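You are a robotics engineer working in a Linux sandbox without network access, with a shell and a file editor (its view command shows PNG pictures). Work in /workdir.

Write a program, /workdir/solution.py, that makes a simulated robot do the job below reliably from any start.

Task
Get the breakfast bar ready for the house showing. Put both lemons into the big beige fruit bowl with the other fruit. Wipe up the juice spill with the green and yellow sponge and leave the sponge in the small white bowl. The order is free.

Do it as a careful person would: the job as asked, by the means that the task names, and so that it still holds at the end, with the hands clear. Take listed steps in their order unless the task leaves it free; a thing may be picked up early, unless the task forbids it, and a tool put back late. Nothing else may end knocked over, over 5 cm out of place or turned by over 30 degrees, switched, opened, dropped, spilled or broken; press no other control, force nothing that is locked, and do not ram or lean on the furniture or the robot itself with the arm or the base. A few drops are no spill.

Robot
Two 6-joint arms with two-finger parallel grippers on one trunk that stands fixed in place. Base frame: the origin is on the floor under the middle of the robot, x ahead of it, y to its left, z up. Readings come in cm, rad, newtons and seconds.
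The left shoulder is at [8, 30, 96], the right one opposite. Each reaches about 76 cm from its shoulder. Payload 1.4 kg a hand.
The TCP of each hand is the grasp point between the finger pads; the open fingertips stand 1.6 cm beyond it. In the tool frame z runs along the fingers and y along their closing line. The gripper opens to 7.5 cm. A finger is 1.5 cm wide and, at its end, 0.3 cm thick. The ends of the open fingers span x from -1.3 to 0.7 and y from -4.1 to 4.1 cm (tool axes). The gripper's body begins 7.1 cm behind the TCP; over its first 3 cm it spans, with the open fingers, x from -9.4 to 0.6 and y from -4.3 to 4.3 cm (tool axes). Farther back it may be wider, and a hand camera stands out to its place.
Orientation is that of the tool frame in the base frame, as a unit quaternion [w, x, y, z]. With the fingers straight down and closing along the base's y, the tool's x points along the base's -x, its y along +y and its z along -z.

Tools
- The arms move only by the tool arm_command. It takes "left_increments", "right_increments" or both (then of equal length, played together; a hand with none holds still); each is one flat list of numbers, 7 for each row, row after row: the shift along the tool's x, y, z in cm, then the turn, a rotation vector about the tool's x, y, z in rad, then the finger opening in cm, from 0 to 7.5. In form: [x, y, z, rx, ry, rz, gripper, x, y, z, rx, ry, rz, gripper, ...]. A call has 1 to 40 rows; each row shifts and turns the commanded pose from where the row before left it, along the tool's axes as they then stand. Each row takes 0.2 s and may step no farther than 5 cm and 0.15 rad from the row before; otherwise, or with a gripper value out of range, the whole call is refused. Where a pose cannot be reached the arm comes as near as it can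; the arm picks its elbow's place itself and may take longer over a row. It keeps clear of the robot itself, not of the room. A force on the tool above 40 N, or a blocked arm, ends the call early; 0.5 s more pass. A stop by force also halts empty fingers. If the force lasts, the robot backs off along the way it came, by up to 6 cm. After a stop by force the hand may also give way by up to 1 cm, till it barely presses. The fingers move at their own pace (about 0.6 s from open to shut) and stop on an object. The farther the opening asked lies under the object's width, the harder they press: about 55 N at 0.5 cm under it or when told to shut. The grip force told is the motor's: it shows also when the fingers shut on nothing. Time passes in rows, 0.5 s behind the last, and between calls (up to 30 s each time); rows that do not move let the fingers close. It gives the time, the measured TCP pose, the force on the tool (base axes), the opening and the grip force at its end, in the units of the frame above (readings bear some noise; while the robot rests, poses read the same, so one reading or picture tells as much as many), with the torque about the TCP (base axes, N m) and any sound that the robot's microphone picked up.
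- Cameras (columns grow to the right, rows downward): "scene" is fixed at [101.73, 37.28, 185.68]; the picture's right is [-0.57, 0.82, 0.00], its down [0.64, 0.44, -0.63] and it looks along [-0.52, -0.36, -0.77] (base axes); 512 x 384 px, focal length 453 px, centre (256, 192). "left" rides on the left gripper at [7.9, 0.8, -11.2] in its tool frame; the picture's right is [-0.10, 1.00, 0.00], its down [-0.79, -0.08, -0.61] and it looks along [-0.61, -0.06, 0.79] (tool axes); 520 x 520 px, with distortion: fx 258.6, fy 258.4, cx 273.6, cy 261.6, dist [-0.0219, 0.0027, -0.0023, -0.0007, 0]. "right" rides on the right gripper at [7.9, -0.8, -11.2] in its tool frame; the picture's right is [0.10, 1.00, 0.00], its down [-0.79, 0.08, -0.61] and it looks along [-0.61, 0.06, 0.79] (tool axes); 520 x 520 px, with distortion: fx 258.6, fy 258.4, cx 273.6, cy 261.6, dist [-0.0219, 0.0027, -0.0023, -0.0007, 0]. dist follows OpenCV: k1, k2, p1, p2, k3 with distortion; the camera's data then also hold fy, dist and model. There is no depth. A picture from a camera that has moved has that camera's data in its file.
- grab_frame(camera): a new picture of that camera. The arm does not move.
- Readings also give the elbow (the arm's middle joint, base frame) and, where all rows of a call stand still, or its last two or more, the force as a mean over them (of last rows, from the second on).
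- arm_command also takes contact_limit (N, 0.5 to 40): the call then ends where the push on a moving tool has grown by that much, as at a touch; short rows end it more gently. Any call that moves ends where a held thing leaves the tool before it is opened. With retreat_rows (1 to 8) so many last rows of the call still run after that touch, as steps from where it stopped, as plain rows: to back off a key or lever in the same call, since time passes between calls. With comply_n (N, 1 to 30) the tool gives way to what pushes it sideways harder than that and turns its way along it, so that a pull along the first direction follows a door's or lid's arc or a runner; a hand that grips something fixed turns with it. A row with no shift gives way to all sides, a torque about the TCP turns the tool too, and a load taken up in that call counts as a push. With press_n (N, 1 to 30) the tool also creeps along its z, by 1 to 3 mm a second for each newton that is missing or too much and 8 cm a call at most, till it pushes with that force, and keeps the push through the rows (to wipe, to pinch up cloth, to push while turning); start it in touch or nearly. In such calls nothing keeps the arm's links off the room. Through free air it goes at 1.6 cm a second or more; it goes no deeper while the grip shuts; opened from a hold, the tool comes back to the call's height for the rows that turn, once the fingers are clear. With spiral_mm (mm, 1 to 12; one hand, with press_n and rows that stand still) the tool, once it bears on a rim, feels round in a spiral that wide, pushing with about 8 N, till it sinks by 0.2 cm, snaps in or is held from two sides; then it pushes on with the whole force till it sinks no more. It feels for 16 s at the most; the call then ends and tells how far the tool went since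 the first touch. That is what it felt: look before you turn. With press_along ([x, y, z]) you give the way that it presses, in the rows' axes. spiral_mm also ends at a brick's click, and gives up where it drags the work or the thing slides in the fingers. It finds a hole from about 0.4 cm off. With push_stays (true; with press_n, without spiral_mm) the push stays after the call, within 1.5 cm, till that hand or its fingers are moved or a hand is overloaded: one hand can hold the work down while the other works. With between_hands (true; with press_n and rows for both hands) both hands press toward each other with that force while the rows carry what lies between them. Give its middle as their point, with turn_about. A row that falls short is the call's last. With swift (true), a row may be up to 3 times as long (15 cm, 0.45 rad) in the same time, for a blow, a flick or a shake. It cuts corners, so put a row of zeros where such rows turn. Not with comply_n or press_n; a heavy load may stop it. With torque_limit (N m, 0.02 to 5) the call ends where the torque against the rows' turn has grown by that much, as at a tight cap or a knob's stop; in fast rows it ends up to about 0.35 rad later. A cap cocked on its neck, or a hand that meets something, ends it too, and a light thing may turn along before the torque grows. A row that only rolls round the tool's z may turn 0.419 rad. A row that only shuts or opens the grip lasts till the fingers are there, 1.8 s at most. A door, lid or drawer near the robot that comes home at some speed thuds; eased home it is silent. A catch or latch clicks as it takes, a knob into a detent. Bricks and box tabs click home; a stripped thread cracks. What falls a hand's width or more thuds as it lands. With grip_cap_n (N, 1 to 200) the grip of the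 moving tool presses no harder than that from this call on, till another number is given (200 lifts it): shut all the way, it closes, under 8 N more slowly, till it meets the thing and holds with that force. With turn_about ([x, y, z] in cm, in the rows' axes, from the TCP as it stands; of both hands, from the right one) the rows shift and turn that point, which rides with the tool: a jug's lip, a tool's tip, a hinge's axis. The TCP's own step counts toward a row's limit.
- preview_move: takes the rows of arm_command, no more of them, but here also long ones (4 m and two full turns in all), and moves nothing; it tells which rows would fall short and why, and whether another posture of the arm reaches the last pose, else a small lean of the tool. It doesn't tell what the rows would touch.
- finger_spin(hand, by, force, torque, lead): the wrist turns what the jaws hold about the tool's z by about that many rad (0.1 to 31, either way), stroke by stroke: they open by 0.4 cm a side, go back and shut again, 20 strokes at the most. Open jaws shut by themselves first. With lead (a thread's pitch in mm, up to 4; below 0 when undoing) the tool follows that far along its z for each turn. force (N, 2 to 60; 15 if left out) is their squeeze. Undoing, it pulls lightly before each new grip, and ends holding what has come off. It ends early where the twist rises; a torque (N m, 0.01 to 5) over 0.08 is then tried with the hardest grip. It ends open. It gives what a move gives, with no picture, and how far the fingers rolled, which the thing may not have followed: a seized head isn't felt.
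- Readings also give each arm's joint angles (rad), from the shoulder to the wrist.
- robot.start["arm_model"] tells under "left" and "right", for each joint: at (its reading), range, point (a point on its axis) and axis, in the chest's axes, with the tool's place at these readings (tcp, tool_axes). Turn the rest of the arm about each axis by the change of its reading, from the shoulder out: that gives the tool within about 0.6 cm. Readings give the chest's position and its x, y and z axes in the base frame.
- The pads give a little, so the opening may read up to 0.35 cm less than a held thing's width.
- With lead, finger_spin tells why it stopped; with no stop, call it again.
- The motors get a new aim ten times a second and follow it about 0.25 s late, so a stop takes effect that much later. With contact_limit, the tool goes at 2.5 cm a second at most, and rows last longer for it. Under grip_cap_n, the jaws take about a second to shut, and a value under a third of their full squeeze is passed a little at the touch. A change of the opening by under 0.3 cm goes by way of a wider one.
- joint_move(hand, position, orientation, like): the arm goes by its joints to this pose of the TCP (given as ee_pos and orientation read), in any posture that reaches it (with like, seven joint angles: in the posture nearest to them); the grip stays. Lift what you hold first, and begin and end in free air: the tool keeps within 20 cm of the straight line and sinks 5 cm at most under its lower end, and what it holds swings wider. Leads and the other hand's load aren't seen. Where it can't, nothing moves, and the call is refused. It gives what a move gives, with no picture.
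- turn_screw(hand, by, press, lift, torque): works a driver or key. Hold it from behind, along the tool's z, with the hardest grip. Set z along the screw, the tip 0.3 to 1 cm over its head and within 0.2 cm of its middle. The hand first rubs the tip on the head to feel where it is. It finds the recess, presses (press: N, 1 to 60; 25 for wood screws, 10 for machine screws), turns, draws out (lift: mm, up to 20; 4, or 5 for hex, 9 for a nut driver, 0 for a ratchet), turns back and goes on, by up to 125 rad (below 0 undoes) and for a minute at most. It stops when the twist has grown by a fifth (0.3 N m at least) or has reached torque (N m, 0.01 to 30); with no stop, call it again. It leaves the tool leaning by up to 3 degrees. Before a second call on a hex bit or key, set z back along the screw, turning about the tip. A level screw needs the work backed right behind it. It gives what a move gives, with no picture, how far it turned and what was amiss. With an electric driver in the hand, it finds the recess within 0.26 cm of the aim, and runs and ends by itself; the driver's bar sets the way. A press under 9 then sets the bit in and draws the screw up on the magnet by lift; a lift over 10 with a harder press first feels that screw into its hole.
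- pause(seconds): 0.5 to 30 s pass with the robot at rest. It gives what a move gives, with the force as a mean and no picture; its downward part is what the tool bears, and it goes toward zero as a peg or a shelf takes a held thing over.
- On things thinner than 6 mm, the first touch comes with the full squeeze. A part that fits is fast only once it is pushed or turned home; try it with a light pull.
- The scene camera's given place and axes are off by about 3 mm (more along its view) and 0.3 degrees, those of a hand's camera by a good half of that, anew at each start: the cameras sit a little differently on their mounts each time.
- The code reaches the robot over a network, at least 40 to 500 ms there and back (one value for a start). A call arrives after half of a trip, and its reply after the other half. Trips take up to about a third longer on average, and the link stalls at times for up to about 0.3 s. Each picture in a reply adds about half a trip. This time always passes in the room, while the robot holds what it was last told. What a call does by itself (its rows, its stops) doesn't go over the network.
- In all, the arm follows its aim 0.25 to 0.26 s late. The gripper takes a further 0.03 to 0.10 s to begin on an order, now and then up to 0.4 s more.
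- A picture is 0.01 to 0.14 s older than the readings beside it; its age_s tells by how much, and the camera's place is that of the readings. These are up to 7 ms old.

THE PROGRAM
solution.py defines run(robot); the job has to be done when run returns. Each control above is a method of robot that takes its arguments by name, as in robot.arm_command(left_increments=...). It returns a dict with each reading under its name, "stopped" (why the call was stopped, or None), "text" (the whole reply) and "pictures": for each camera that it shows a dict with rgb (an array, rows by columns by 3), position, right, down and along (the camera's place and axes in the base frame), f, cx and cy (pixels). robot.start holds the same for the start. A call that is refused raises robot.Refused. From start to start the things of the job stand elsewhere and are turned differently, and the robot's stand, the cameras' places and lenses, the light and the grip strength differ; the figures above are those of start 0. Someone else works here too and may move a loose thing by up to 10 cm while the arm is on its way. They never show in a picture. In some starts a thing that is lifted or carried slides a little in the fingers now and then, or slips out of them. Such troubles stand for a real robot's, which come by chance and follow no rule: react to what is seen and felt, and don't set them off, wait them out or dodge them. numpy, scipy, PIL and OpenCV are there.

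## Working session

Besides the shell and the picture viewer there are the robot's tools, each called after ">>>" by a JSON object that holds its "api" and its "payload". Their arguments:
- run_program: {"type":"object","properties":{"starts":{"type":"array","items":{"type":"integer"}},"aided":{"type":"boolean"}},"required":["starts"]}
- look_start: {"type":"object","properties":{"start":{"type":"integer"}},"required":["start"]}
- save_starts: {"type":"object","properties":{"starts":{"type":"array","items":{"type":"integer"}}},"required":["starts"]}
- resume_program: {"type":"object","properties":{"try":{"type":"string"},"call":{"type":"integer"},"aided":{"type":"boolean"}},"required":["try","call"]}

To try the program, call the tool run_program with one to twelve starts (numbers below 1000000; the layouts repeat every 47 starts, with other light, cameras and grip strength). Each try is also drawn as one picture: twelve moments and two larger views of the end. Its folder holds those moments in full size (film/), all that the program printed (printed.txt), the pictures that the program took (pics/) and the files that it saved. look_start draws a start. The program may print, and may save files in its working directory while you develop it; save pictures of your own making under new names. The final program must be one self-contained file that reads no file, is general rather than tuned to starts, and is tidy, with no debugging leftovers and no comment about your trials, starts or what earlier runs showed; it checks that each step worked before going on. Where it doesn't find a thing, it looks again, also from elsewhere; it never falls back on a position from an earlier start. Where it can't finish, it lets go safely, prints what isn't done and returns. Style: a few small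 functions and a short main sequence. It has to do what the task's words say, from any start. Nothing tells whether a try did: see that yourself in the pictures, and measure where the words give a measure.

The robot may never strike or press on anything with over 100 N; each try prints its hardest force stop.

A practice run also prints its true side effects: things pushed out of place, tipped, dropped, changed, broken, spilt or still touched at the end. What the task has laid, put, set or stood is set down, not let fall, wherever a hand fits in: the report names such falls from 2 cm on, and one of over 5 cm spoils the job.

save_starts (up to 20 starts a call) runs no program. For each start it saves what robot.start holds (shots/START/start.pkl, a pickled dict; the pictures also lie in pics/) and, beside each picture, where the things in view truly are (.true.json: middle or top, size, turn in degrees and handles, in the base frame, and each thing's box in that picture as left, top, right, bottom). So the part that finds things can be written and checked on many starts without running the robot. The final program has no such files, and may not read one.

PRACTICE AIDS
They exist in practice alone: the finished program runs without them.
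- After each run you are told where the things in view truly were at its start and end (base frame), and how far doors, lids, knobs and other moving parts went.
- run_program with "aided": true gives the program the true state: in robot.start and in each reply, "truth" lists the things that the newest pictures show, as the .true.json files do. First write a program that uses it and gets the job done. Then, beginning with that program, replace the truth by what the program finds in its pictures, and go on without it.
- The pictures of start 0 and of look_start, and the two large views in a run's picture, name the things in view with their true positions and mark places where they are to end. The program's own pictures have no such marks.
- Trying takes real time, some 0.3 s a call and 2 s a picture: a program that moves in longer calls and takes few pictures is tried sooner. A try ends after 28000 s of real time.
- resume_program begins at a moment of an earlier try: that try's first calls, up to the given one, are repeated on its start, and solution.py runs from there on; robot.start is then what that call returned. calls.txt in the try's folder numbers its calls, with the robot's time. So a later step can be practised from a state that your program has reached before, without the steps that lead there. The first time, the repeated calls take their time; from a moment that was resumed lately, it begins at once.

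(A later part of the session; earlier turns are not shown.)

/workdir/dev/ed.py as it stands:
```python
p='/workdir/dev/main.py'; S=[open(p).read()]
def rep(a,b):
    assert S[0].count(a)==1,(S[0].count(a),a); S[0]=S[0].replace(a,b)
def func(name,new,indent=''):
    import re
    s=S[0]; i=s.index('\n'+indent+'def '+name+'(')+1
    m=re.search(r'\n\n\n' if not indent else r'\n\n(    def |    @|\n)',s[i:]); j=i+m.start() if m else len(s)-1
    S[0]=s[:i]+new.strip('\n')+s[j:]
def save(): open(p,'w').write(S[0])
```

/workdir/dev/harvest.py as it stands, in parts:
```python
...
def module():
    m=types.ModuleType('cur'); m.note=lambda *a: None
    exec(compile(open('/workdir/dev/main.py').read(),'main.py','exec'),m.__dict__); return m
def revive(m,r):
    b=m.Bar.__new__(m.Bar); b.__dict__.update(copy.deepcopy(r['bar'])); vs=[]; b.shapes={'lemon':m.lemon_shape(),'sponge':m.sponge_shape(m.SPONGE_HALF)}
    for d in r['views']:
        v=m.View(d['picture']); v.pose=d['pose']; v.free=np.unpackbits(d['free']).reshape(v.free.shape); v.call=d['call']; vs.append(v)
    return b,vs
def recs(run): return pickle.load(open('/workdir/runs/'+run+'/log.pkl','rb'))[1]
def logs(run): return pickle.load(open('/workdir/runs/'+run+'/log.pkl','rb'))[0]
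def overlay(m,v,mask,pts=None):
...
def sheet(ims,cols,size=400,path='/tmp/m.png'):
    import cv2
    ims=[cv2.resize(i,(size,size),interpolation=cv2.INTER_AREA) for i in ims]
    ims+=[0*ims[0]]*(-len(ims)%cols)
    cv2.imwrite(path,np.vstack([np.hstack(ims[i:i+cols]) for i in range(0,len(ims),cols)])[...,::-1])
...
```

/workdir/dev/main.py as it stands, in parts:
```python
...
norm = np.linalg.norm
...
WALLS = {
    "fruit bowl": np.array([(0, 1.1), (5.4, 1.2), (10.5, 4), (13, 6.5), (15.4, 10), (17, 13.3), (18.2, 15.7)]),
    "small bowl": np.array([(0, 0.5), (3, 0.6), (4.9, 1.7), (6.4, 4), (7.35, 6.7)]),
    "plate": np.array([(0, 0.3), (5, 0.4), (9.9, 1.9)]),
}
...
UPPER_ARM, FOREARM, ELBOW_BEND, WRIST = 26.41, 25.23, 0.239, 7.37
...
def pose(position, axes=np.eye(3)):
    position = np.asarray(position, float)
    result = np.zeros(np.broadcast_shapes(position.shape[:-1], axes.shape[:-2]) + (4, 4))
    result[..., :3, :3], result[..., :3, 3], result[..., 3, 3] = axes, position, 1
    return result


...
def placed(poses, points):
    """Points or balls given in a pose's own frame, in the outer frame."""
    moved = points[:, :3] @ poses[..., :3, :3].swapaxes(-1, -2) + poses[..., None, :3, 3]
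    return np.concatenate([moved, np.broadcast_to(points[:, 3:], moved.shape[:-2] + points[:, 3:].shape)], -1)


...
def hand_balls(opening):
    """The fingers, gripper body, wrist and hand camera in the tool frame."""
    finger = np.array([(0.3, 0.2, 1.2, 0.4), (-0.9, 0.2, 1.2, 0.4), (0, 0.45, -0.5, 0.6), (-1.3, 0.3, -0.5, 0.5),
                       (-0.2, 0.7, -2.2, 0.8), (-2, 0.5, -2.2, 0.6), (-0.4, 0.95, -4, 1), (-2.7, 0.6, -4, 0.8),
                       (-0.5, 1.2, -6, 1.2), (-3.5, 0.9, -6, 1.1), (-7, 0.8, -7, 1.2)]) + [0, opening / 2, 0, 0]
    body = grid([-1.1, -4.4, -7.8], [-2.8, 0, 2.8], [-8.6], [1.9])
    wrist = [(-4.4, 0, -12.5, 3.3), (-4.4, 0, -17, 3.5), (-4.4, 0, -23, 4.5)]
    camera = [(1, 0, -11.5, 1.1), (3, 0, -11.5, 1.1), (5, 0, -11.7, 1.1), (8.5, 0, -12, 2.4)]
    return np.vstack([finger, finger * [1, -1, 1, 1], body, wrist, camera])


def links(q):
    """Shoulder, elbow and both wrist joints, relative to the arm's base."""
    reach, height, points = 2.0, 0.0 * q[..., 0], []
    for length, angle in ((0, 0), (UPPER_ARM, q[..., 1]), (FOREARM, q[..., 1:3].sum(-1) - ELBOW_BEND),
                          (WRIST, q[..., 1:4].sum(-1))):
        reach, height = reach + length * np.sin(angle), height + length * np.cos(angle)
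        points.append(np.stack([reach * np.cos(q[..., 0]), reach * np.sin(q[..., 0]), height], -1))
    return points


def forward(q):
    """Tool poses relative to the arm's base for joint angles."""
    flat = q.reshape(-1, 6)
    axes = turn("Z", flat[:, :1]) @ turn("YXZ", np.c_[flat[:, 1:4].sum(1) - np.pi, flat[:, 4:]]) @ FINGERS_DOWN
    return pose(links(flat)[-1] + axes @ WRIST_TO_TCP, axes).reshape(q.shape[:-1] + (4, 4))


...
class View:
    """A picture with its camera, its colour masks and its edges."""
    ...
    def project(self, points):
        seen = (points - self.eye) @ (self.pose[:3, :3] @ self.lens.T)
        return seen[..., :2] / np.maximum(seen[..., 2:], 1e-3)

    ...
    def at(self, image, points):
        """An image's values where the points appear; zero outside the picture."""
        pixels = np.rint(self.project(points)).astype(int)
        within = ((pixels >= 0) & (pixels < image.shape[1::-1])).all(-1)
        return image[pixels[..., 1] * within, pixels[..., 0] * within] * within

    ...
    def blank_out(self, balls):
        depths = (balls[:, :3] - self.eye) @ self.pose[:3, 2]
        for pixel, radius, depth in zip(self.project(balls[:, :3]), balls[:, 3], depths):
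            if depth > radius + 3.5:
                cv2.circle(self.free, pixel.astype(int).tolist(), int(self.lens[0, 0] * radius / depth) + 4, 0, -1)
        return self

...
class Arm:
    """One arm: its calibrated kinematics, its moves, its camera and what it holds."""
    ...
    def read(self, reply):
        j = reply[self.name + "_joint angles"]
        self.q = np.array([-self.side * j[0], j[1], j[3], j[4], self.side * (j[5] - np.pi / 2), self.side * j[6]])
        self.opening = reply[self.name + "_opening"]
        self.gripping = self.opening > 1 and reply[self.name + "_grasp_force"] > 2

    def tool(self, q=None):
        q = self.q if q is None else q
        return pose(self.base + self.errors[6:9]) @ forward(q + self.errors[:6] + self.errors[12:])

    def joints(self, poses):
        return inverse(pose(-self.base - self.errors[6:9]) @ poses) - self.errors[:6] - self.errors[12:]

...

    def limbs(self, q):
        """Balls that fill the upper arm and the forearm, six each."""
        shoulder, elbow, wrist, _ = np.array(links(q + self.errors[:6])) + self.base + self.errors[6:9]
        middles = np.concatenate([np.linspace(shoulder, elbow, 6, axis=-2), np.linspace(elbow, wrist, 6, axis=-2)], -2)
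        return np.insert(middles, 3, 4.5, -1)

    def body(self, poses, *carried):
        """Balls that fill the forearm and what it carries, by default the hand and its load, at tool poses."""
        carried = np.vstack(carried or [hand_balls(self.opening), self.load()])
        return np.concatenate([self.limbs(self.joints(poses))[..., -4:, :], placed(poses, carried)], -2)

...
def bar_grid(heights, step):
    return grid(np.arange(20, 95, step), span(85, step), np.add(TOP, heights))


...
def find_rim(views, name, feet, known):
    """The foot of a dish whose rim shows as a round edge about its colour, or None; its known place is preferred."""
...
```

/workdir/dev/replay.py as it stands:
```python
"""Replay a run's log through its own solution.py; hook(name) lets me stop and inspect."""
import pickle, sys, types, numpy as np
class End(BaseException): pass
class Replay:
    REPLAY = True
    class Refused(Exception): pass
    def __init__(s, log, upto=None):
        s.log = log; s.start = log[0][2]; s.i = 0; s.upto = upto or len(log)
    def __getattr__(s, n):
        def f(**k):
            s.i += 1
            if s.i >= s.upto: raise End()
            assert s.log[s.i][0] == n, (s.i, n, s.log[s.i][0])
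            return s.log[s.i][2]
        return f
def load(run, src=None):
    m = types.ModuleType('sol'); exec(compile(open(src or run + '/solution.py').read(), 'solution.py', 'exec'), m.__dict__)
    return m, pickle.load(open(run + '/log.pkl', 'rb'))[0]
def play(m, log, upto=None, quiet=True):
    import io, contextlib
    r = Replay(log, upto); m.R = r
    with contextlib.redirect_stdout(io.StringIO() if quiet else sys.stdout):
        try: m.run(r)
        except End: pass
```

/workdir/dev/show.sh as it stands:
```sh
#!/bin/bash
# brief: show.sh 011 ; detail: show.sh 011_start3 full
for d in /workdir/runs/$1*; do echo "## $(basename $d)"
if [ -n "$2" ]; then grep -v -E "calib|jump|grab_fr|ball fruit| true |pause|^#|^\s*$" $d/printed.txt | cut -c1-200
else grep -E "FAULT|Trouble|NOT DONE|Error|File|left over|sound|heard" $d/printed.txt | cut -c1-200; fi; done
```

```bash
cd /workdir && dev/show.sh 018 && cat > dev/moves.py <<'E'
import sys; sys.path.insert(0,'/workdir/dev')
from harvest import *
for run in sys.argv[2:]:
    L=logs(run); last=None; li=0
    for i,(n,k,r) in enumerate(L):
        for o in r.get('truth') or []:
            if sys.argv[1] in str(o.get('name','')):
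                key=[k for k in o if 'middle' in k][0]; tk=[k for k in o if 'turn' in k]
                cur=np.r_[o[key],[o[k] for k in tk]]
                if last is not None and abs(cur-last)[:3].max()>0.15: print(run,'between',li,i,last,cur)
                if last is None or abs(cur-last)[:3].max()>0.15: last=cur
                li=i
E
python dev/moves.py cereal 018_start365527 018_start1983 017_start61
```

```text
## 018_start10011
    left over 0 0 0
## 018_start14622
    left over 0 0 0
## 018_start1983
Trouble: the small bowl is no longer where it was
    left over 1 0 0
Trouble: the small bowl is no longer where it was
    left over 0 0 0
## 018_start235144
    left over 0 23 0
## 018_start3025
    left over 0 0 0
## 018_start365527
Trouble: the small bowl is no longer where it was
    left over 0 0 0
## 018_start417754
    left over 0 0 0
## 018_start42545
    left over 0 0 0
## 018_start61
    left over 0 25 25
    left over 0 0 0
## 018_start705012
    left over 0 0 0
## 018_start92920
    left over 0 11 0
## 018_start940533
    left over 0 8 0Traceback (most recent call last):
  File "/workdir/dev/moves.py", line 8, in <module>
    key=[k for k in o if 'middle' in k][0]; tk=[k for k in o if 'turn' in k]
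        ~~~~~~~~~~~~~~~~~~~~~~~~~~~~~~~^^^
IndexError: list index out of range
```

```bash
cd /workdir && python - <<'E'
import sys; sys.path.insert(0,'/workdir/dev')
from harvest import *
L=logs('018_start1983'); print([o for o in L[0][2]['truth'] if 'cereal' in str(o)])
E
for s in 1983 365527; do grep -v -E "calib|jump|ball fruit| true |pause|^\s*$" runs/018_start$s/printed.txt | awk '/wipe_up/{p=1} p' | cut -c1-170 | grep -v "dish fruit" | head -90; done
```

```text
[{'name': 'cereal bowl', 'centre': [47.9, -48.3, 95.9], 'size': [15.0, 14.8, 6.8], 'yaw': 119.0, 'tilt': 0, 'foot_top_z': [92.5, 99.3]}]
    ===== wipe_up_spill
    look [ 48.6  -48.6   96.52] side [-0.14  0.36  0.92] -0.74
#103 r n=15 t=218.7 [45.3, -45.32, 119.82] F[-1.5, 1.9, -3.5] o=7.49 g=0.1 
#104 grab_frame {'camera': 'right'}
    look [ 48.6  -48.6   96.52] side [-0.46 -0.2   0.87] -0.68
#105 r n=26 t=228.4 [42.39, -52.08, 120.01] F[1.0, -0.8, 2.0] o=7.49 g=0.0 
#106 grab_frame {'camera': 'right'}
#107 grab_frame {'camera': 'scene'}
    dish small bowl [ 48.6 -48.6  92.5] 1.26 3
    look [ 62.39 -25.2   92.5 ] side [-0.53 -0.41  0.74] -0.74
#108 r n=10 t=234.5 [53.2, -32.38, 112.31] F[-9.4, -1.4, -7.6] o=7.49 g=0.0 
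#109 grab_frame {'camera': 'right'}
    look [ 62.39 -25.2   92.5 ] side [-0.65  0.24  0.72] -0.72
#110 r n=15 t=241.2 [48.55, -22.37, 110.06] F[-0.8, -0.7, 0.0] o=7.49 g=0.2 
#111 grab_frame {'camera': 'right'}
#112 grab_frame {'camera': 'scene'}
    spill 654 [array([ 62.44, -25.22,  92.5 ])] [8.1 9.9 0. ]
    look [ 49.53 -25.79  94.13] side [-0.54  0.25  0.8 ] -0.8
#113 r n=5 t=246.4 [38.6, -22.73, 113.61] F[4.5, -0.4, 3.9] o=7.49 g=0.2 
#114 grab_frame {'camera': 'right'}
    look [ 49.53 -25.79  94.13] side [-0.29 -0.28  0.91] -0.72
#115 r n=8 t=251.5 [42.7, -39.16, 113.85] F[-5.6, 4.1, -6.5] o=7.49 g=0.1 
#116 grab_frame {'camera': 'right'}
#117 grab_frame {'camera': 'scene'}
    fit sponge [ 49.51 -25.8   94.21] [ 1.    0.03 -0.02] 302 [0.05 0.07 0.13] [ 0.51 -0.    0.13  0.01  0.02  0.03]
    plan 0.44 0.44 [ 49.53 -25.82  95.19] y [-0.03  1.    0.01] z [ 0.66  0.03 -0.75] gap 1.13
#118 r n=16 t=265.8 [46.45, -25.12, 101.86] F[6.6, 0.1, 2.5] o=7.49 g=0.1 
#119 grab_frame {'camera': 'right'}
#120 grab_frame {'camera': 'scene'}
    dish small bowl [ 49.  -49.   92.5] 1.13 2
    fit sponge [ 49.5  -25.67  94.19] [ 1.    0.02 -0.02] 218 [0.05 0.07 0.11] [-0.01  0.13 -0.02 -0.    0.01 -0.  ]
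#121 r n=3 t=269.4 [47.36, -25.2, 100.04] F[-0.5, 0.3, 2.3] o=7.49 g=0.1 
#122 r n=1 t=270.4 [47.45, -25.14, 99.44] F[-4.1, -1.6, -0.5] o=7.49 g=0.1 
#123 grab_frame {'camera': 'right'}
    fit sponge [ 49.46 -25.77  94.12] [ 1.    0.01 -0.02] 224 [0.05 0.07 0.1 ] [-0.03 -0.1  -0.08  0.    0.   -0.01]
#124 r n=5 t=272.7 [48.91, -25.11, 95.58] F[0.2, 0.4, 1.9] o=7.49 g=0.0 
#125 r n=1 t=275.4 [49.15, -24.99, 95.62] F[4.2, 1.5, 2.4] o=4.19 g=6.8 stopped in row 1 (right hand): the held thing left the tool; the commanded pose is now the measure
#127 r n=8 t=279.4 [46.3, -25.32, 101.39] F[-2.9, -2.1, -3.9] o=4.19 g=6.6 
#128 r n=1 t=280.4 [46.34, -25.23, 101.91] F[-0.1, 0.0, -2.2] o=4.19 g=6.4 
    strokes 0.76 0.34 [-0.51  0.86  0.  ] [[0.3,-4.7],[2.9,-4.8],[4.3,-3.1],[3.7,0.6],[0.7,-1.2],[-2.3,-3.0],[-4.1,0.0],[-1.7,1.5],[1.5,1.7],[-1.8,3.0],[-3.9,2.5],[-6.5,2
#129 r n=8 t=283.7 [60.3, -30.43, 103.08] F[-12.7, 2.3, -5.6] o=4.19 g=6.4 
#130 grab_frame {'camera': 'right'}
    fit sponge [ 61.06 -31.36 101.63] [0.92 0.4  0.02] 206 [0.05 0.08 0.21] [ 0.02 -0.53  0.02 -0.1   0.   -0.13]
    hold [ 0.9  -0.    0.53] [ 0.86 -0.53  0.55]
#131 grab_frame {'camera': 'scene'}
    dish small bowl [ 48.4 -58.4  92.5] 0.68 2
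Trouble: the small bowl is no longer where it was
    ===== wipe_up_spill
    strokes 0.76 0.33 [-0.51  0.86  0.  ] [[-0.2,-6.6],[2.9,-4.8],[4.3,-3.1],[3.7,0.6],[0.7,-1.2],[-2.3,-3.0],[-4.1,0.0],[-1.7,1.5],[1.5,1.7],[-1.8,3.0],[-3.9,2.5],[-6.5,
#132 r n=3 t=289.4 [59.65, -32.72, 101.54] F[5.3, -1.8, 2.3] o=4.19 g=6.5 
#133 grab_frame {'camera': 'right'}
    fit sponge [ 60.13 -33.29 100.18] [ 0.85  0.52 -0.03] 206 [0.07 0.1  0.24] [-0.02 -0.06 -0.11 -0.02  0.03  0.02]
    hold [ 0.86 -0.    0.55] [ 0.96 -0.06  0.61]
#134 grab_frame {'camera': 'scene'}
    dish small bowl [ 49.  -59.2  92.5] 0.87 2
#135 r n=5 t=292.0 [61.11, -31.76, 98.29] F[1.0, -0.2, 1.9] o=4.19 g=6.9 
#136 r n=1 t=293.0 [61.17, -31.81, 97.89] F[5.0, -1.4, 4.7] o=4.19 g=6.7 
#137 r n=1 t=293.9 [61.2, -31.79, 97.8] F[-1.3, -0.6, 3.1] o=4.19 g=6.9 
#138 r n=40 t=302.7 [58.46, -22.0, 95.35] F[8.4, -0.8, 4.0] o=4.19 g=7.4 
#139 r n=40 t=311.4 [63.08, -30.15, 95.33] F[1.1, 1.1, -0.6] o=4.19 g=7.3 
#140 r n=6 t=313.3 [59.49, -32.22, 99.1] F[-1.8, 1.7, -3.9] o=4.19 g=6.0 
    ===== wipe_up_spill
    look [ 62.44 -25.22  92.5 ] side [-0.66 -0.22  0.72] -0.69
#141 r n=8 t=316.7 [48.97, -24.47, 114.03] F[-4.8, 0.0, -4.9] o=4.19 g=6.4 
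#142 grab_frame {'camera': 'right'}
    look [ 62.44 -25.22  92.5 ] side [-0.71  0.37  0.6 ] -0.57
#143 r n=16 t=322.6 [48.93, -25.96, 104.84] F[7.7, 1.5, 3.2] o=4.19 g=6.8 
#144 grab_frame {'camera': 'right'}
#145 grab_frame {'camera': 'scene'}
    left over 1 0 0
    strokes 0.76 0.0 [-0.06  1.    0.  ] [[-2.7,-2.3],[0.1,-2.1],[2.2,-2.0],[2.0,2.2],[-0.1,2.1],[-2.9,1.9]]
#146 r n=11 t=328.7 [60.34, -28.26, 103.32] F[-8.6, 0.1, -4.2] o=4.19 g=6.8 
#147 grab_frame {'camera': 'right'}
    fit sponge [ 60.81 -28.75 101.71] [ 1.    0.07 -0.01] 203 [0.06 0.13 0.27] [ 0.01 -0.06  0.03 -0.02  0.02  0.01]
    hold [ 0.96 -0.    0.61] [ 0.93 -0.06  0.6 ]
#148 grab_frame {'camera': 'scene'}
    dish small bowl [ 47.  -50.4  92.5] 0.74 2
Trouble: the small bowl is no longer where it was
    ===== wipe_up_spill
    look [ 66.2 -26.4  92.5] side [-0.72 -0.04  0.7 ] -0.69
#149 r n=6 t=333.3 [54.06, -26.92, 113.13] F[-2.0, -0.5, -2.2] o=4.19 g=6.5 
#150 grab_frame {'camera': 'right'}
    look [ 66.2 -26.4  92.5] side [-0.53 -0.62  0.57] -0.52
#151 r n=9 t=337.6 [58.15, -31.15, 107.2] F[-10.5, 3.7, -7.4] o=4.19 g=7.0 
#152 grab_frame {'camera': 'right'}
#153 grab_frame {'camera': 'scene'}
    left over 0 0 0
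    ===== put_away_sponge
    look [ 47.   -50.4   96.52] side [-0.5   0.02  0.86] -0.02
#154 r n=8 t=342.4 [45.5, -46.13, 114.71] F[7.6, -3.8, 7.4] o=4.19 g=6.5 
    ===== wipe_up_spill
    look [ 50.2  -50.8   96.52] side [-0.29  0.24  0.93] -0.74
#96 r n=15 t=246.4 [47.95, -42.53, 117.24] F[-3.3, -1.3, -1.8] o=7.51 g=0.1 
#97 grab_frame {'camera': 'right'}
    look [ 50.2  -50.8   96.52] side [-0.69 -0.    0.72] -0.4
#98 r n=8 t=253.0 [37.66, -48.99, 113.42] F[-1.3, 0.8, -2.7] o=7.51 g=0.1 
#99 grab_frame {'camera': 'right'}
#100 grab_frame {'camera': 'scene'}
    dish small bowl [ 50.2 -50.8  92.5] 1.28 3
    look [ 57.21 -24.01  92.5 ] side [-0.21 -0.18  0.96] -0.77
#101 r n=12 t=261.4 [53.48, -23.67, 115.85] F[-7.2, -2.1, -6.1] o=7.51 g=0.1 
#102 grab_frame {'camera': 'right'}
    look [ 57.21 -24.01  92.5 ] side [-0.73 -0.09  0.68] -0.68
#103 r n=14 t=268.1 [41.81, -21.43, 110.36] F[-1.8, 0.4, -0.6] o=7.51 g=0.1 
#104 grab_frame {'camera': 'right'}
#105 grab_frame {'camera': 'scene'}
    spill 619 [array([ 57.09, -23.94,  92.5 ])] [8.1 9.3 0. ]
    look [ 37.55 -23.12  94.09] side [-0.53 -0.32  0.79] -0.79
#106 r n=7 t=274.6 [30.88, -31.39, 114.6] F[1.1, 0.7, 2.7] o=7.51 g=0.0 
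#107 grab_frame {'camera': 'right'}
    look [ 37.55 -23.12  94.09] side [-0.51  0.37  0.78] -0.78
#108 r n=12 t=281.6 [30.22, -15.22, 114.08] F[-2.3, -3.6, -5.4] o=7.51 g=0.0 
#109 grab_frame {'camera': 'right'}
#110 grab_frame {'camera': 'scene'}
    fit sponge [ 37.6  -23.09  94.14] [ 0.99  0.17 -0.04] 283 [0.06 0.09 0.18] [ 0.96 -0.55  0.06  0.01  0.04  0.06]
    plan 0.44 0.44 [ 37.64 -23.1   95.12] y [-0.17  0.99  0.01] z [ 0.64  0.12 -0.76] gap 1.07
#111 r n=7 t=294.5 [34.9, -23.84, 101.2] F[2.4, 2.9, 2.6] o=7.51 g=0.1 
#112 grab_frame {'camera': 'right'}
#113 grab_frame {'camera': 'scene'}
    dish small bowl [ 50.  -50.8  92.5] 1.15 2
    fit sponge [ 37.58 -23.16  94.09] [ 0.99  0.16 -0.03] 229 [0.03 0.05 0.08] [-0.03 -0.07 -0.05  0.   -0.   -0.01]
#114 r n=4 t=300.0 [35.92, -24.35, 98.59] F[3.0, 0.6, 2.5] o=7.51 g=0.0 
#115 grab_frame {'camera': 'right'}
    fit sponge [ 37.56 -23.16  94.06] [ 0.99  0.16 -0.03] 236 [0.03 0.06 0.08] [-0.02  0.01 -0.03  0.   -0.    0.  ]
#116 r n=5 t=302.9 [37.43, -24.12, 94.73] F[2.4, 1.1, 2.7] o=7.51 g=0.1 
#117 r n=1 t=305.5 [37.57, -24.08, 94.67] F[3.5, 1.3, 0.5] o=4.52 g=5.8 stopped in row 1 (right hand): the held thing left the tool; the commanded pose is now the measure
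#119 r n=8 t=309.0 [37.64, -24.11, 94.89] F[2.8, 1.0, 2.9] o=4.52 g=4.9 stopped in row 2 (right hand): the held thing left the tool; the commanded pose is now the measure
#121 r n=8 t=314.7 [34.79, -24.5, 100.65] F[-3.4, -1.1, 0.2] o=4.42 g=5.0 
#122 r n=1 t=316.7 [34.87, -24.47, 101.11] F[-3.0, -0.7, -3.5] o=4.01 g=7.0 
    strokes 0.75 0.38 [-0.76  0.65  0.  ] [[1.8,-4.3],[3.2,-2.7],[3.6,-1.2],[3.9,1.3],[1.1,-0.9],[-1.6,-4.1],[-4.3,-1.8],[-1.6,1.4],[0.4,1.5],[-2.2,2.8],[-4.6,2.1],[-7.0,
#123 r n=10 t=321.6 [57.05, -30.61, 102.26] F[-6.7, 0.5, 0.2] o=4.45 g=8.8 
#124 grab_frame {'camera': 'right'}
    fit sponge [ 57.09 -30.14 101.  ] [0.64 0.77 0.01] 230 [0.06 0.11 0.24] [-0.06 -0.03 -0.25  0.   -0.01  0.01]
    hold [1.03 0.   0.62] [ 1.25 -0.03  0.76]
#125 grab_frame {'camera': 'scene'}
    dish small bowl [ 50.4 -59.2  92.5] 0.65 2
Trouble: the small bowl is no longer where it was
    ===== wipe_up_spill
    strokes 0.75 0.46 [-0.76  0.65  0.  ] [[1.0,-6.4],[2.8,-3.2],[3.5,-0.2],[3.4,0.8],[1.1,-0.9],[-1.6,-4.1],[-4.3,-1.8],[-1.1,0.9],[0.4,1.5],[-2.7,2.3],[-4.6,2.1],[-7.0,
#126 r n=3 t=327.4 [56.51, -32.69, 101.71] F[3.4, -0.4, 0.9] o=4.01 g=6.6 
#127 grab_frame {'camera': 'right'}
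    fit sponge [ 56.44 -32.25 100.4 ] [0.61 0.79 0.  ] 230 [0.05 0.15 0.37] [-0.02  0.16 -0.06  0.01 -0.01  0.04]
    hold [1.25 0.   0.76] [1.31 0.16 0.78]
#128 grab_frame {'camera': 'scene'}
    dish small bowl [ 49.8 -61.   92.5] 0.67 2
#129 r n=5 t=332.4 [57.68, -31.75, 97.05] F[-6.0, 2.7, -2.1] o=4.05 g=6.6 
#130 r n=1 t=334.8 [57.55, -31.49, 97.01] F[-0.3, 0.5, 0.6] o=3.98 g=6.4 
#131 r n=40 t=336.1 [57.45, -31.43, 97.07] F[-12.6, 3.3, 0.1] o=4.45 g=4.9 stopped in row 2 (right hand): the held thing left the tool; the commanded pose is now the meas
#133 r n=40 t=347.7 [53.46, -22.36, 94.78] F[-10.4, -0.1, 0.0] o=4.18 g=6.9 
#134 r n=35 t=355.7 [56.48, -32.2, 101.27] F[-3.6, 3.2, -2.3] o=4.18 g=6.2 
    ===== wipe_up_spill
    look [ 57.09 -23.94  92.5 ] side [-0.53 -0.39  0.75] -0.73
#135 r n=5 t=358.5 [52.51, -27.38, 107.65] F[6.4, -0.6, 1.4] o=4.18 g=6.2 
#136 grab_frame {'camera': 'right'}
    look [ 57.09 -23.94  92.5 ] side [-0.7   0.24  0.67] -0.64
#137 r n=11 t=363.9 [44.2, -21.82, 112.57] F[0.2, -1.6, -0.9] o=4.18 g=6.0 
#138 grab_frame {'camera': 'right'}
#139 grab_frame {'camera': 'scene'}
    left over 0 0 0
    ===== put_away_sponge
    look [ 50.4  -59.2   96.52] side [-0.24  0.84  0.48] -0.05
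#140 r n=10 t=370.2 [44.78, -43.5, 113.37] F[-5.5, -0.6, -5.4] o=4.18 g=5.3 
#141 grab_frame {'camera': 'right'}
    look [ 50.4  -59.2   96.52] side [-0.69  0.31  0.66] 0.02
#142 r n=12 t=376.1 [39.72, -51.39, 116.42] F[4.2, -1.6, 5.4] o=4.15 g=6.1 
#143 grab_frame {'camera': 'right'}
#144 grab_frame {'camera': 'scene'}
    dish small bowl [ 49.6 -50.6  92.5] 0.99 3
    look [ 49.6  -50.6   96.52] side [-0.5   0.48  0.72] -0.31
#145 r n=6 t=382.4 [42.25, -42.22, 117.96] F[0.7, -1.6, 2.6] o=4.15 g=6.4 
#146 grab_frame {'camera': 'right'}
    look [ 49.6  -50.6   96.52] side [-0.7  -0.2   0.68] 0.09
#147 r n=8 t=387.7 [43.72, -54.35, 111.75] F[-4.7, 4.6, -5.1] o=4.15 g=6.0 
#148 grab_frame {'camera': 'right'}
#149 grab_frame {'camera': 'scene'}
    dish small bowl [ 49.8 -50.6  92.5] 1.2 3
    plan 0.98 0.98 [ 49.87 -51.    97.95] y [ 0.99  0.17 -0.  ] z [ 0.12 -0.68 -0.72] gap 1.41
#150 r n=15 t=395.6 [49.47, -49.59, 104.62] F[-1.5, -0.2, -0.8] o=4.15 g=5.6 
#151 grab_frame {'camera': 'right'}
    fit sponge [ 49.4  -48.4  103.38] [ 0.15 -0.99  0.03] 228 [0.08 0.15 0.31] [ 0.02 -0.06  0.06  0.   -0.02 -0.04]
```

```bash
cd /workdir && sed -i "s/if 'middle' in k/if 'centre' in k/; s/if 'turn' in k/if 'yaw' in k/" dev/moves.py && python dev/moves.py cereal 018_start365527 018_start1983 017_start61; python - <<'E'
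import sys; sys.path.insert(0,'/workdir/dev')
from harvest import *
m=module(); ims=[]
for run,calls in (('018_start1983',(131,148)),('018_start365527',(125,))):
  for r in recs(run):
    if r['fn']=='find_dish' and r['args'][0]=='small bowl' and r['views'][-1]['call'] in calls:
        b,vs=revive(m,r)
        for v in vs: ims.append(overlay(m,v,'small bowl',r['result'][0]+7.35*m.RING+6.7*m.UP))
sheet(ims,2,520)
E
```

```text
018_start365527 between 132 133 [  49.7  -51.8   95.9 -141. ] [  49.3  -51.7   95.9 -148. ]
018_start1983 between 137 138 [ 47.9 -48.3  95.9 119. ] [ 47.5 -49.1  95.9 112. ]
017_start61 between 141 142 [ 51.9 -38.6  95.9 -12. ] [ 51.8 -39.   95.9 -17. ]
```

View /tmp/m.png

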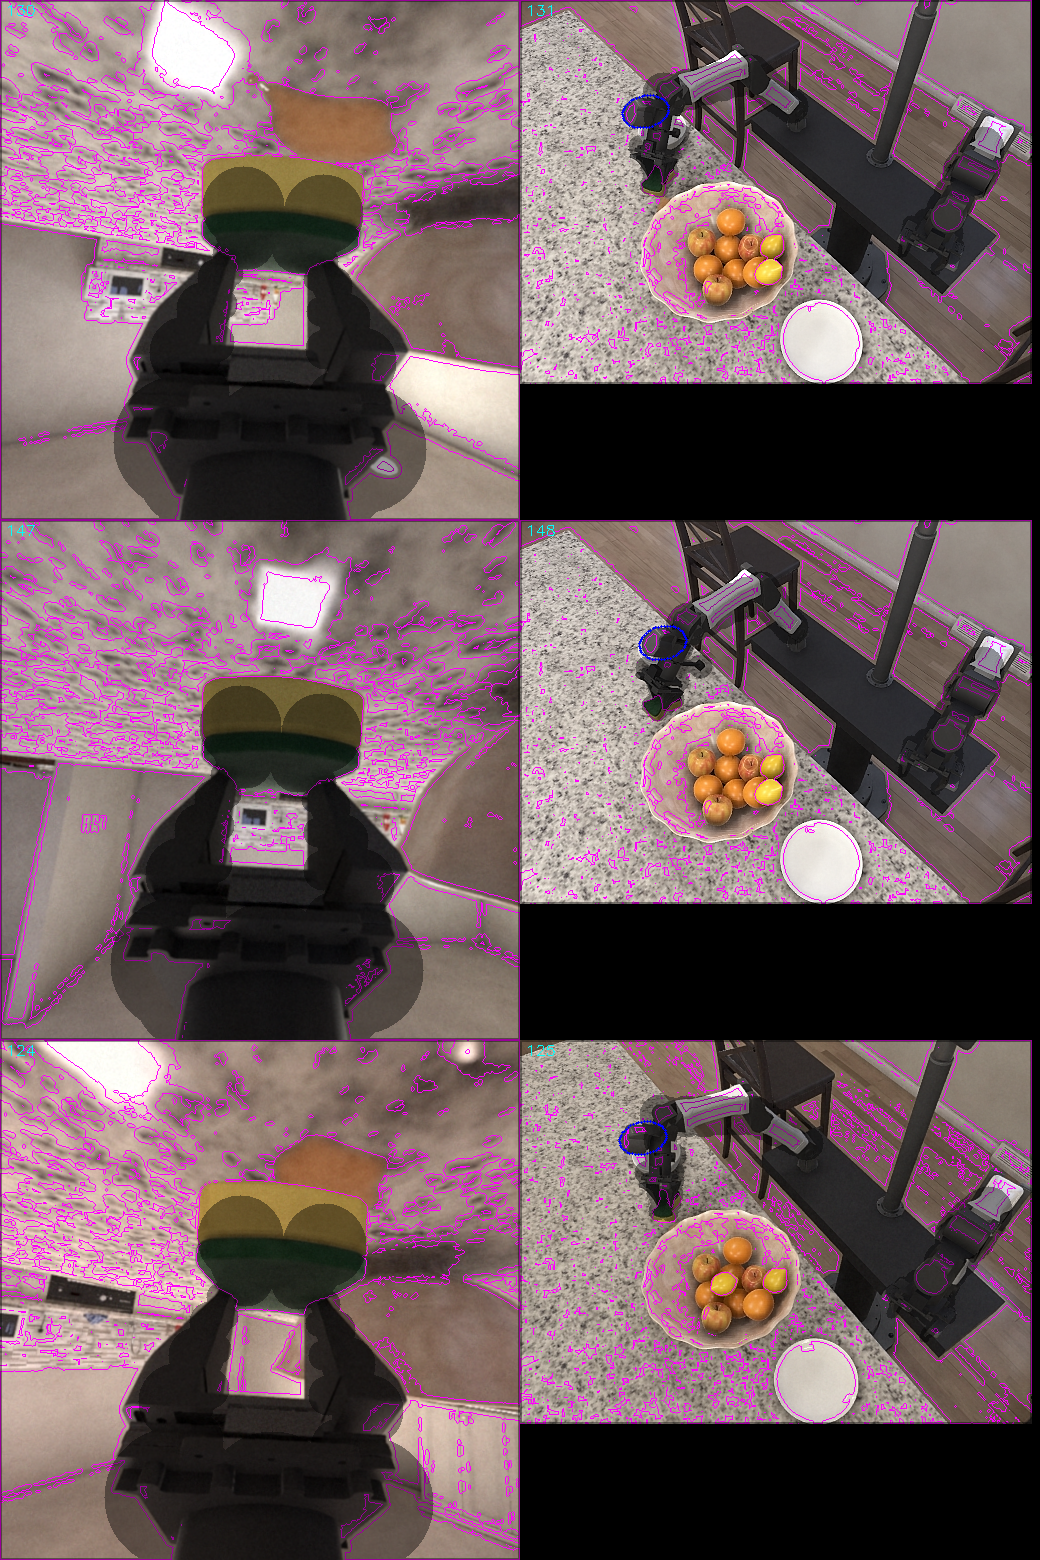

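```bash
cd /workdir && cat > dev/selfmask.py <<'E'
import sys; sys.path.insert(0,'/workdir/dev')
from harvest import *
import cv2, re, glob, os
def scenes(m,run):
    """scene views of a run with the arms' state (errors taken from the log's printed notes)"""
    L=logs(run); err={'left':np.zeros(18),'right':np.zeros(18)}; cam=None; out={}
    class R: start=L[0][2]
    arms={n:m.Arm(R,None,n) for n in err}
    for line in open('/workdir/runs/'+run+'/printed.txt'):
        g=re.match(r"#(\d+) grab_frame \{'camera': '(\w+)'",line)
        if g:
            cam=g[2]
            if cam=='scene':
                i=int(g[1]); st=[]
                for n,a in arms.items():
                    a=copy.copy(a); j=i
                    while n+'_joint angles' not in L[j][2]: j-=1
                    a.read(L[j][2]); a.errors=err[n].copy(); st.append(a)
                out[i]=(L[i][2]['pictures']['scene'],st)
        if line.strip().startswith('jump'):
            p=[np.array(x.split(),float) for x in re.findall(r'\[([^\]]*)\]',line)]
            err[cam]=np.r_[np.radians(p[1]),p[2],np.zeros(6)]
    return out
if __name__=='__main__':
    m=module(); ims=[]; rng=np.random.default_rng(int(sys.argv[1]))
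    for run in sorted(map(os.path.basename,glob.glob('/workdir/runs/018_*'))):
        sc=scenes(m,run); keys=[k for k in sc if k>25]
        for i in rng.choice(keys,1):
            pic,arms=sc[i]; v=m.View(pic)
            for a in arms: v.blank_out(a.limbs(a.q)).blank_out(a.body(a.tool()))
            a=max(arms,key=lambda a:a.tool()[0,3]); c=v.project(m.placed(a.tool(),np.array([[-4.,0,-16]]))[0])
            A=np.array([[2.5,0,200-2.5*c[0]],[0,2.5,200-2.5*c[1]]])
            im=cv2.warpAffine((255*(v.rgb/255)**0.6).astype(np.uint8),A,(400,400),flags=cv2.INTER_CUBIC); F=cv2.warpAffine(v.free*255,A,(400,400))>127
            im[F&~m.ndimage.binary_erosion(F)]=(255,0,0); ims.append(im)
    sheet(ims,4,400)
E
python dev/selfmask.py 0
```

```text
(no output)
```

View /tmp/m.png

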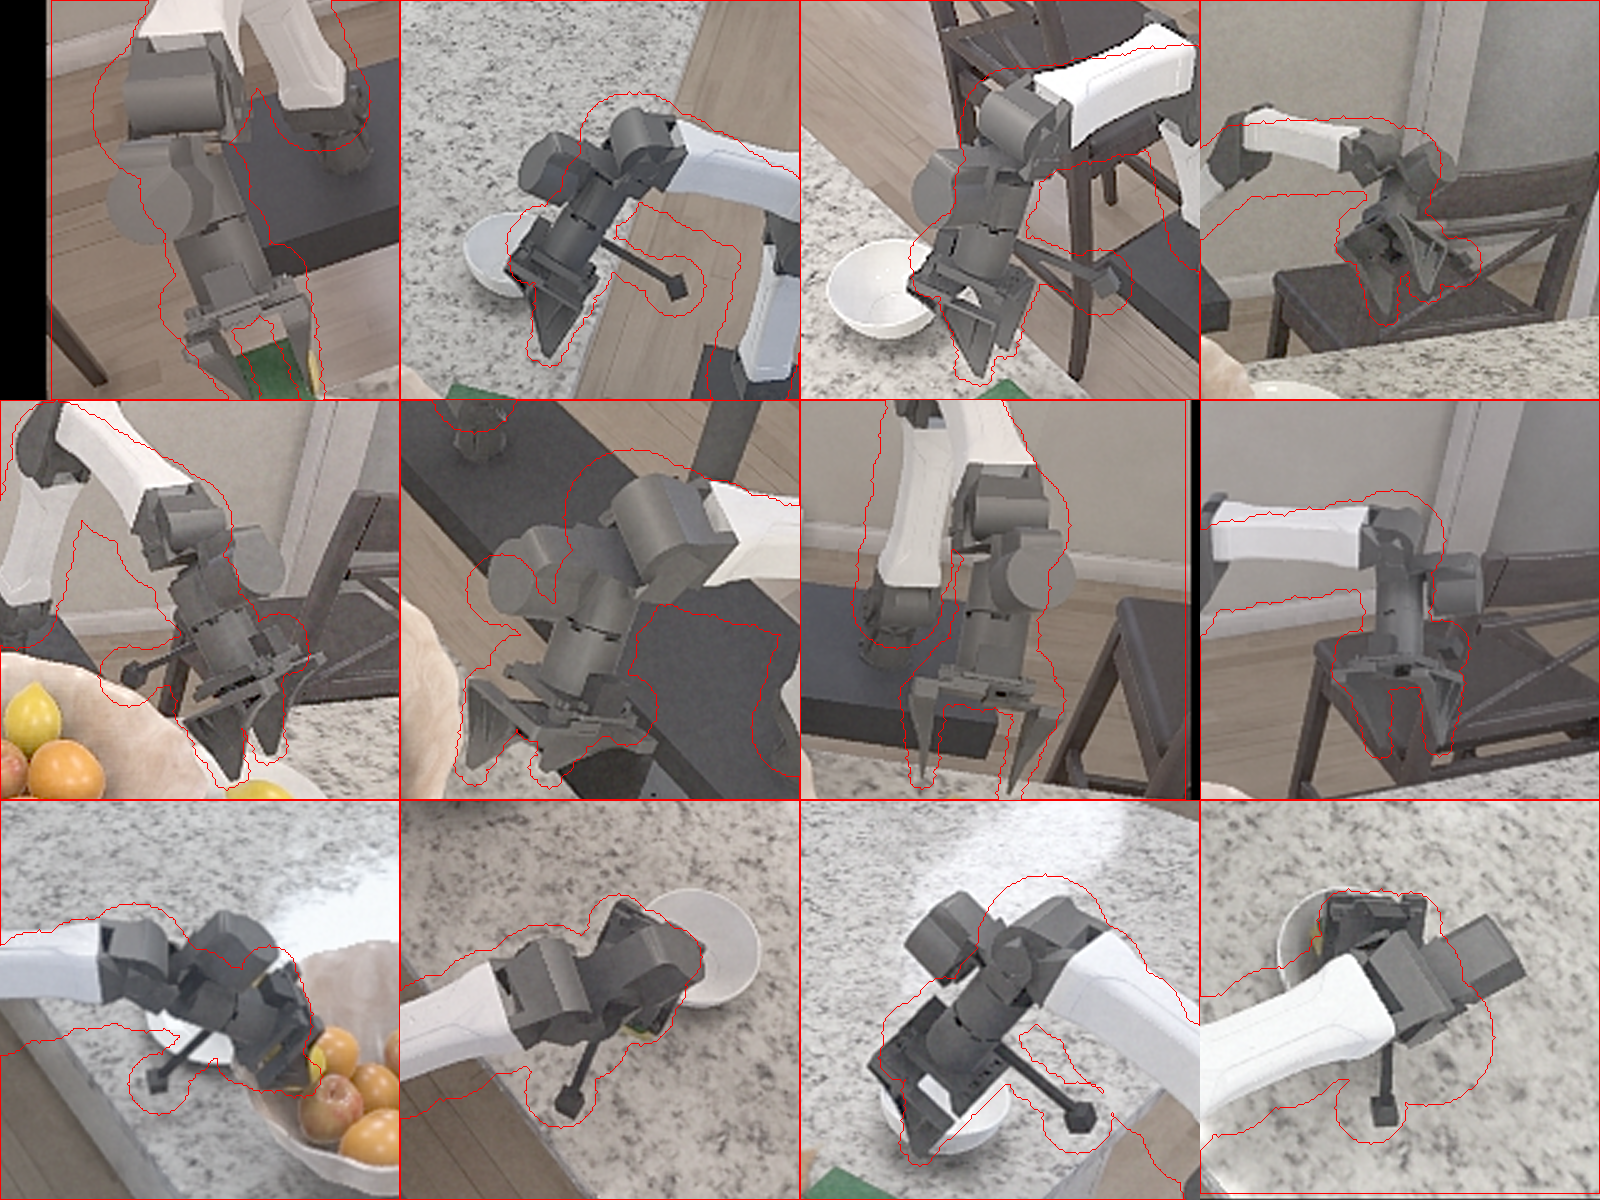

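```bash
cd /workdir/dev && python - <<'E'
from ed import *
func('links','''def links(q):
    """Shoulder, elbow, forearm's root, both wrist joints and the wrist's motor, relative to the arm's base."""
    upper, fore, wrist = np.moveaxis(q[..., 1:4].cumsum(-1), -1, 0)
    reach, height, points = 2.0, 0.0, []
    for length, angle in ((0, upper), (UPPER_ARM, upper), (FOREARM * np.sin(ELBOW_BEND), fore - np.pi / 2),
                          (FOREARM * np.cos(ELBOW_BEND), fore), (WRIST, wrist), (6, wrist - np.pi / 2)):
        reach, height = reach + length * np.sin(angle), height + length * np.cos(angle)
        points.append(np.stack([reach * np.cos(q[..., 0]), reach * np.sin(q[..., 0]), height], -1))
    return np.array(points)
''')
rep("pose(links(flat)[-1] + axes","pose(links(flat)[4] + axes")
func('limbs','''    def limbs(self, q):
        """Balls that fill the upper arm and the forearm, six each, and the wrist's motor."""
        shoulder, elbow, root, wrist, _, motor = links(q + self.errors[:6]) + self.base + self.errors[6:9]
        middles = np.stack([*np.linspace(shoulder, elbow, 6), *np.linspace(root, wrist, 6), motor], -2)
        return np.insert(middles, 3, 4, -1)
''','    ')
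rep("self.limbs(self.joints(poses))[..., -4:, :]","self.limbs(self.joints(poses))[..., -5:, :]")
save()
E
cd ..; python dev/selfmask.py 0
```

```text
(no output)
```

View /tmp/m.png

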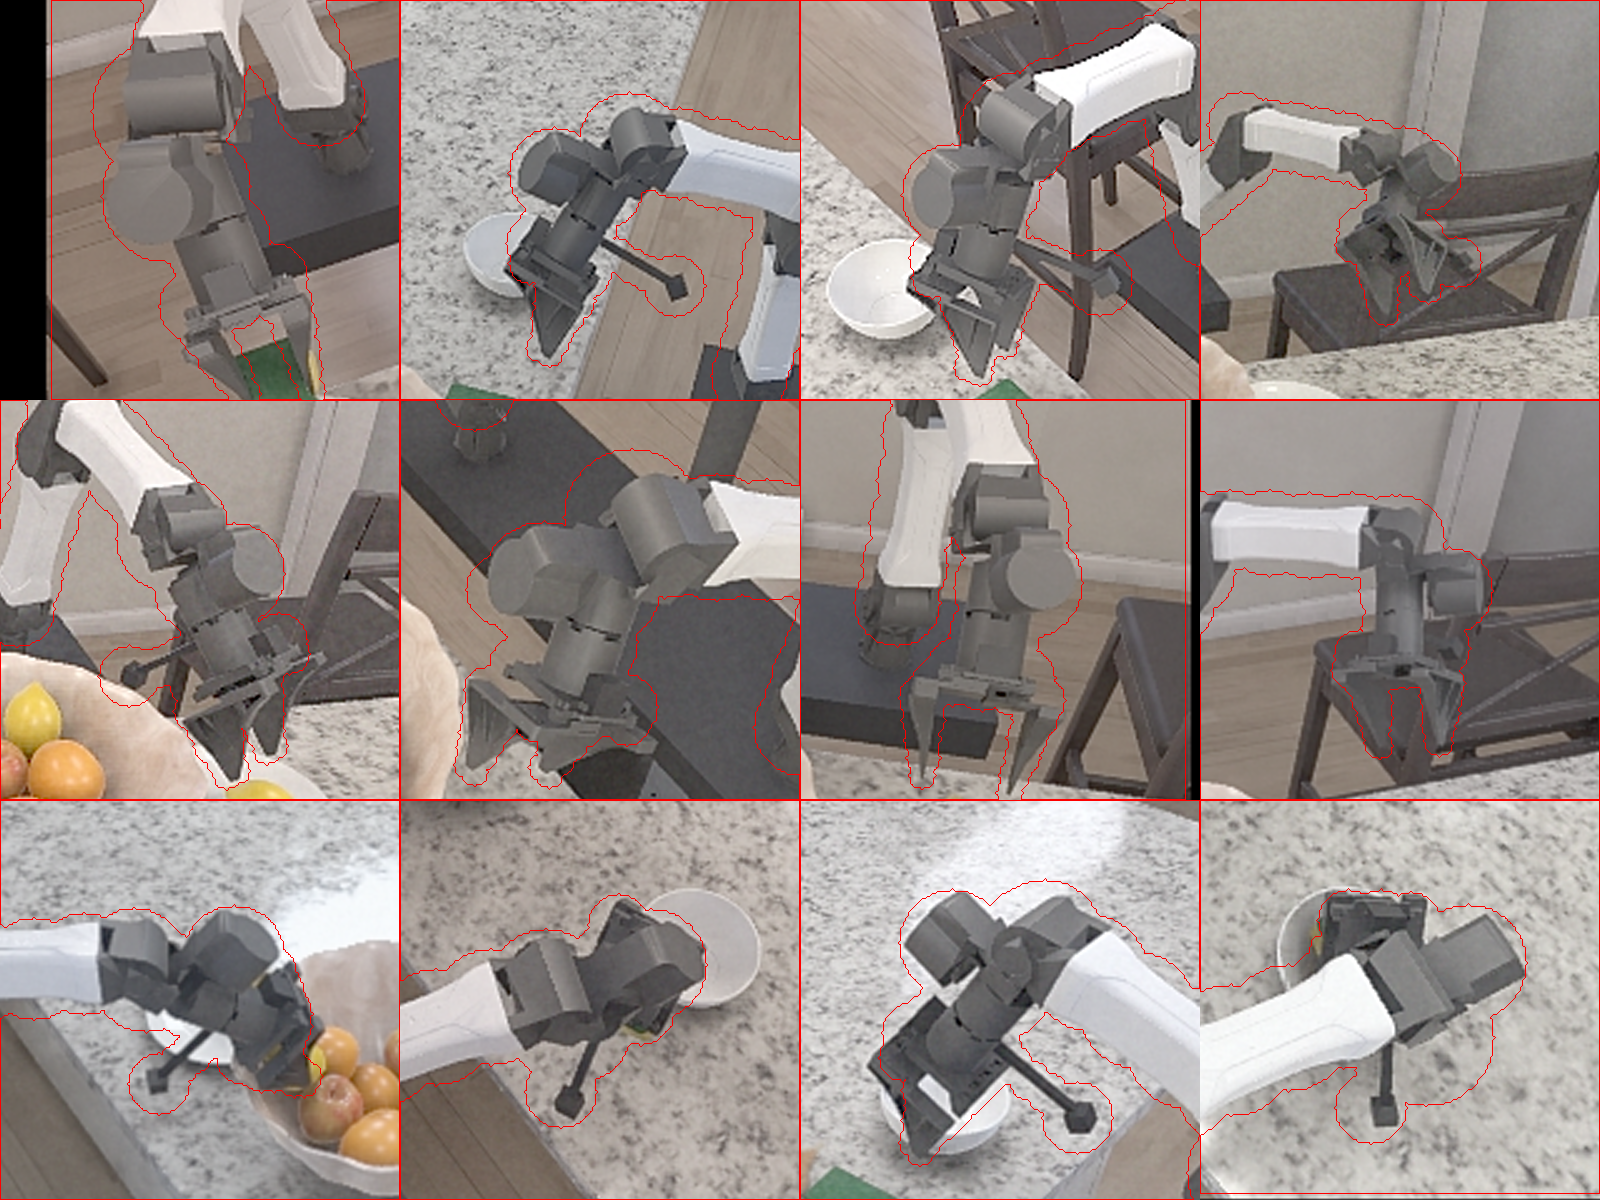

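```bash
cd /workdir/dev && python - <<'E'
from ed import *
rep("(-4.4, 0, -17, 3.5), (-4.4, 0, -23, 4.5)]","(-4.4, 0, -17, 3.5)]")
save()
E
cat > dishcheck.py <<'E'
import sys; sys.path.insert(0,'/workdir/dev')
from selfmask import *
from multiprocessing import Pool
def one(run):
    m=module(); sc=scenes(m,run); L=logs(run); out=[]; S=[]
    m.note=lambda *a: S.append(a[3])
    for r in recs(run):
        if r['fn']!='find_dish' or len(r['views'])>2 or r['bar']['call']<20: continue
        name=r['args'][0]; b,vs=revive(m,r); pic,arms=sc[vs[-1].call]
        v=vs[-1]=m.View(pic)
        for a in arms: v.blank_out(a.limbs(a.q)).blank_out(a.body(a.tool()))
        true=[x for x in recs_(run) if x['args'][0]==name and len(x['views'])>2][0]['result'][0]
        feet=m.bar_grid([0],1.0); d=m.norm(feet-true,axis=1); row=[]
        for sel in (d<1.5,(d>3.5)&(d<13)):
            S[:]=[0]; m.find_rim(vs,name,feet[sel],np.inf); row.append(S[-1])
        rad,h=m.WALLS[name][-1]; rim=true+rad*m.RING+h*m.UP
        row.append(np.any([v.at(v.free,rim) for v in vs],0).mean())
        out.append((run,r['bar']['call'],name,len(vs),*row))
    return out
import functools
@functools.lru_cache
def recs_(run): return [r for r in recs(run) if r['fn']=='find_dish']
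if __name__=='__main__':
    runs=sorted(os.path.basename(p) for g in sys.argv[1:] for p in glob.glob('/workdir/runs/'+g+'*'))
    R=sum(Pool(4).map(one,runs),[]); pickle.dump(R,open('/tmp/dc.pkl','wb'))
    for name in ('small bowl','fruit bowl'):
        A=np.array([r[4:] for r in R if r[2]==name]); print(name,len(A),'true',np.percentile(A[:,0],[2,5,10,25,50,90]),'false',np.sort(A[:,1])[::-1][:10])
        for r in sorted([r for r in R if r[2]==name],key=lambda r:-r[5])[:6]: print('   ',r[:4],np.array(r[4:]))
E
nproc; time python dishcheck.py 017 018
```

```text
2
small bowl 186 true [0.47 0.67 0.73 0.84 0.97 1.03] false [0.58 0.54 0.54 0.52 0.51 0.49 0.49 0.49 0.49 0.48]
    ('017_start61', 144, 'small bowl', 2) [0.56 0.58 0.67]
    ('018_start3025', 42, 'small bowl', 2) [0.72 0.54 1.  ]
    ('018_start235144', 121, 'small bowl', 2) [0.92 0.54 1.  ]
    ('017_start4', 122, 'small bowl', 2) [0.95 0.52 1.  ]
    ('018_start92920', 120, 'small bowl', 2) [0.7  0.51 0.48]
    ('018_start92920', 133, 'small bowl', 2) [0.64 0.49 0.58]
fruit bowl 186 true [0.61 0.64 0.66 0.72 0.78 0.9 ] false [0.68 0.68 0.66 0.65 0.65 0.65 0.65 0.65 0.65 0.64]
    ('018_start235144', 149, 'fruit bowl', 2) [0.92 0.68 1.  ]
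    ('018_start235144', 85, 'fruit bowl', 2) [0.75 0.68 1.  ]
    ('017_start4', 72, 'fruit bowl', 2) [0.95 0.66 1.  ]
    ('018_start14622', 147, 'fruit bowl', 2) [0.82 0.65 1.  ]
    ('018_start235144', 153, 'fruit bowl', 1) [0.94 0.65 1.  ]
    ('018_start235144', 91, 'fruit bowl', 1) [0.88 0.65 0.9 ]
real	1m15.669s
user	2m11.922s
sys	0m13.143s
```

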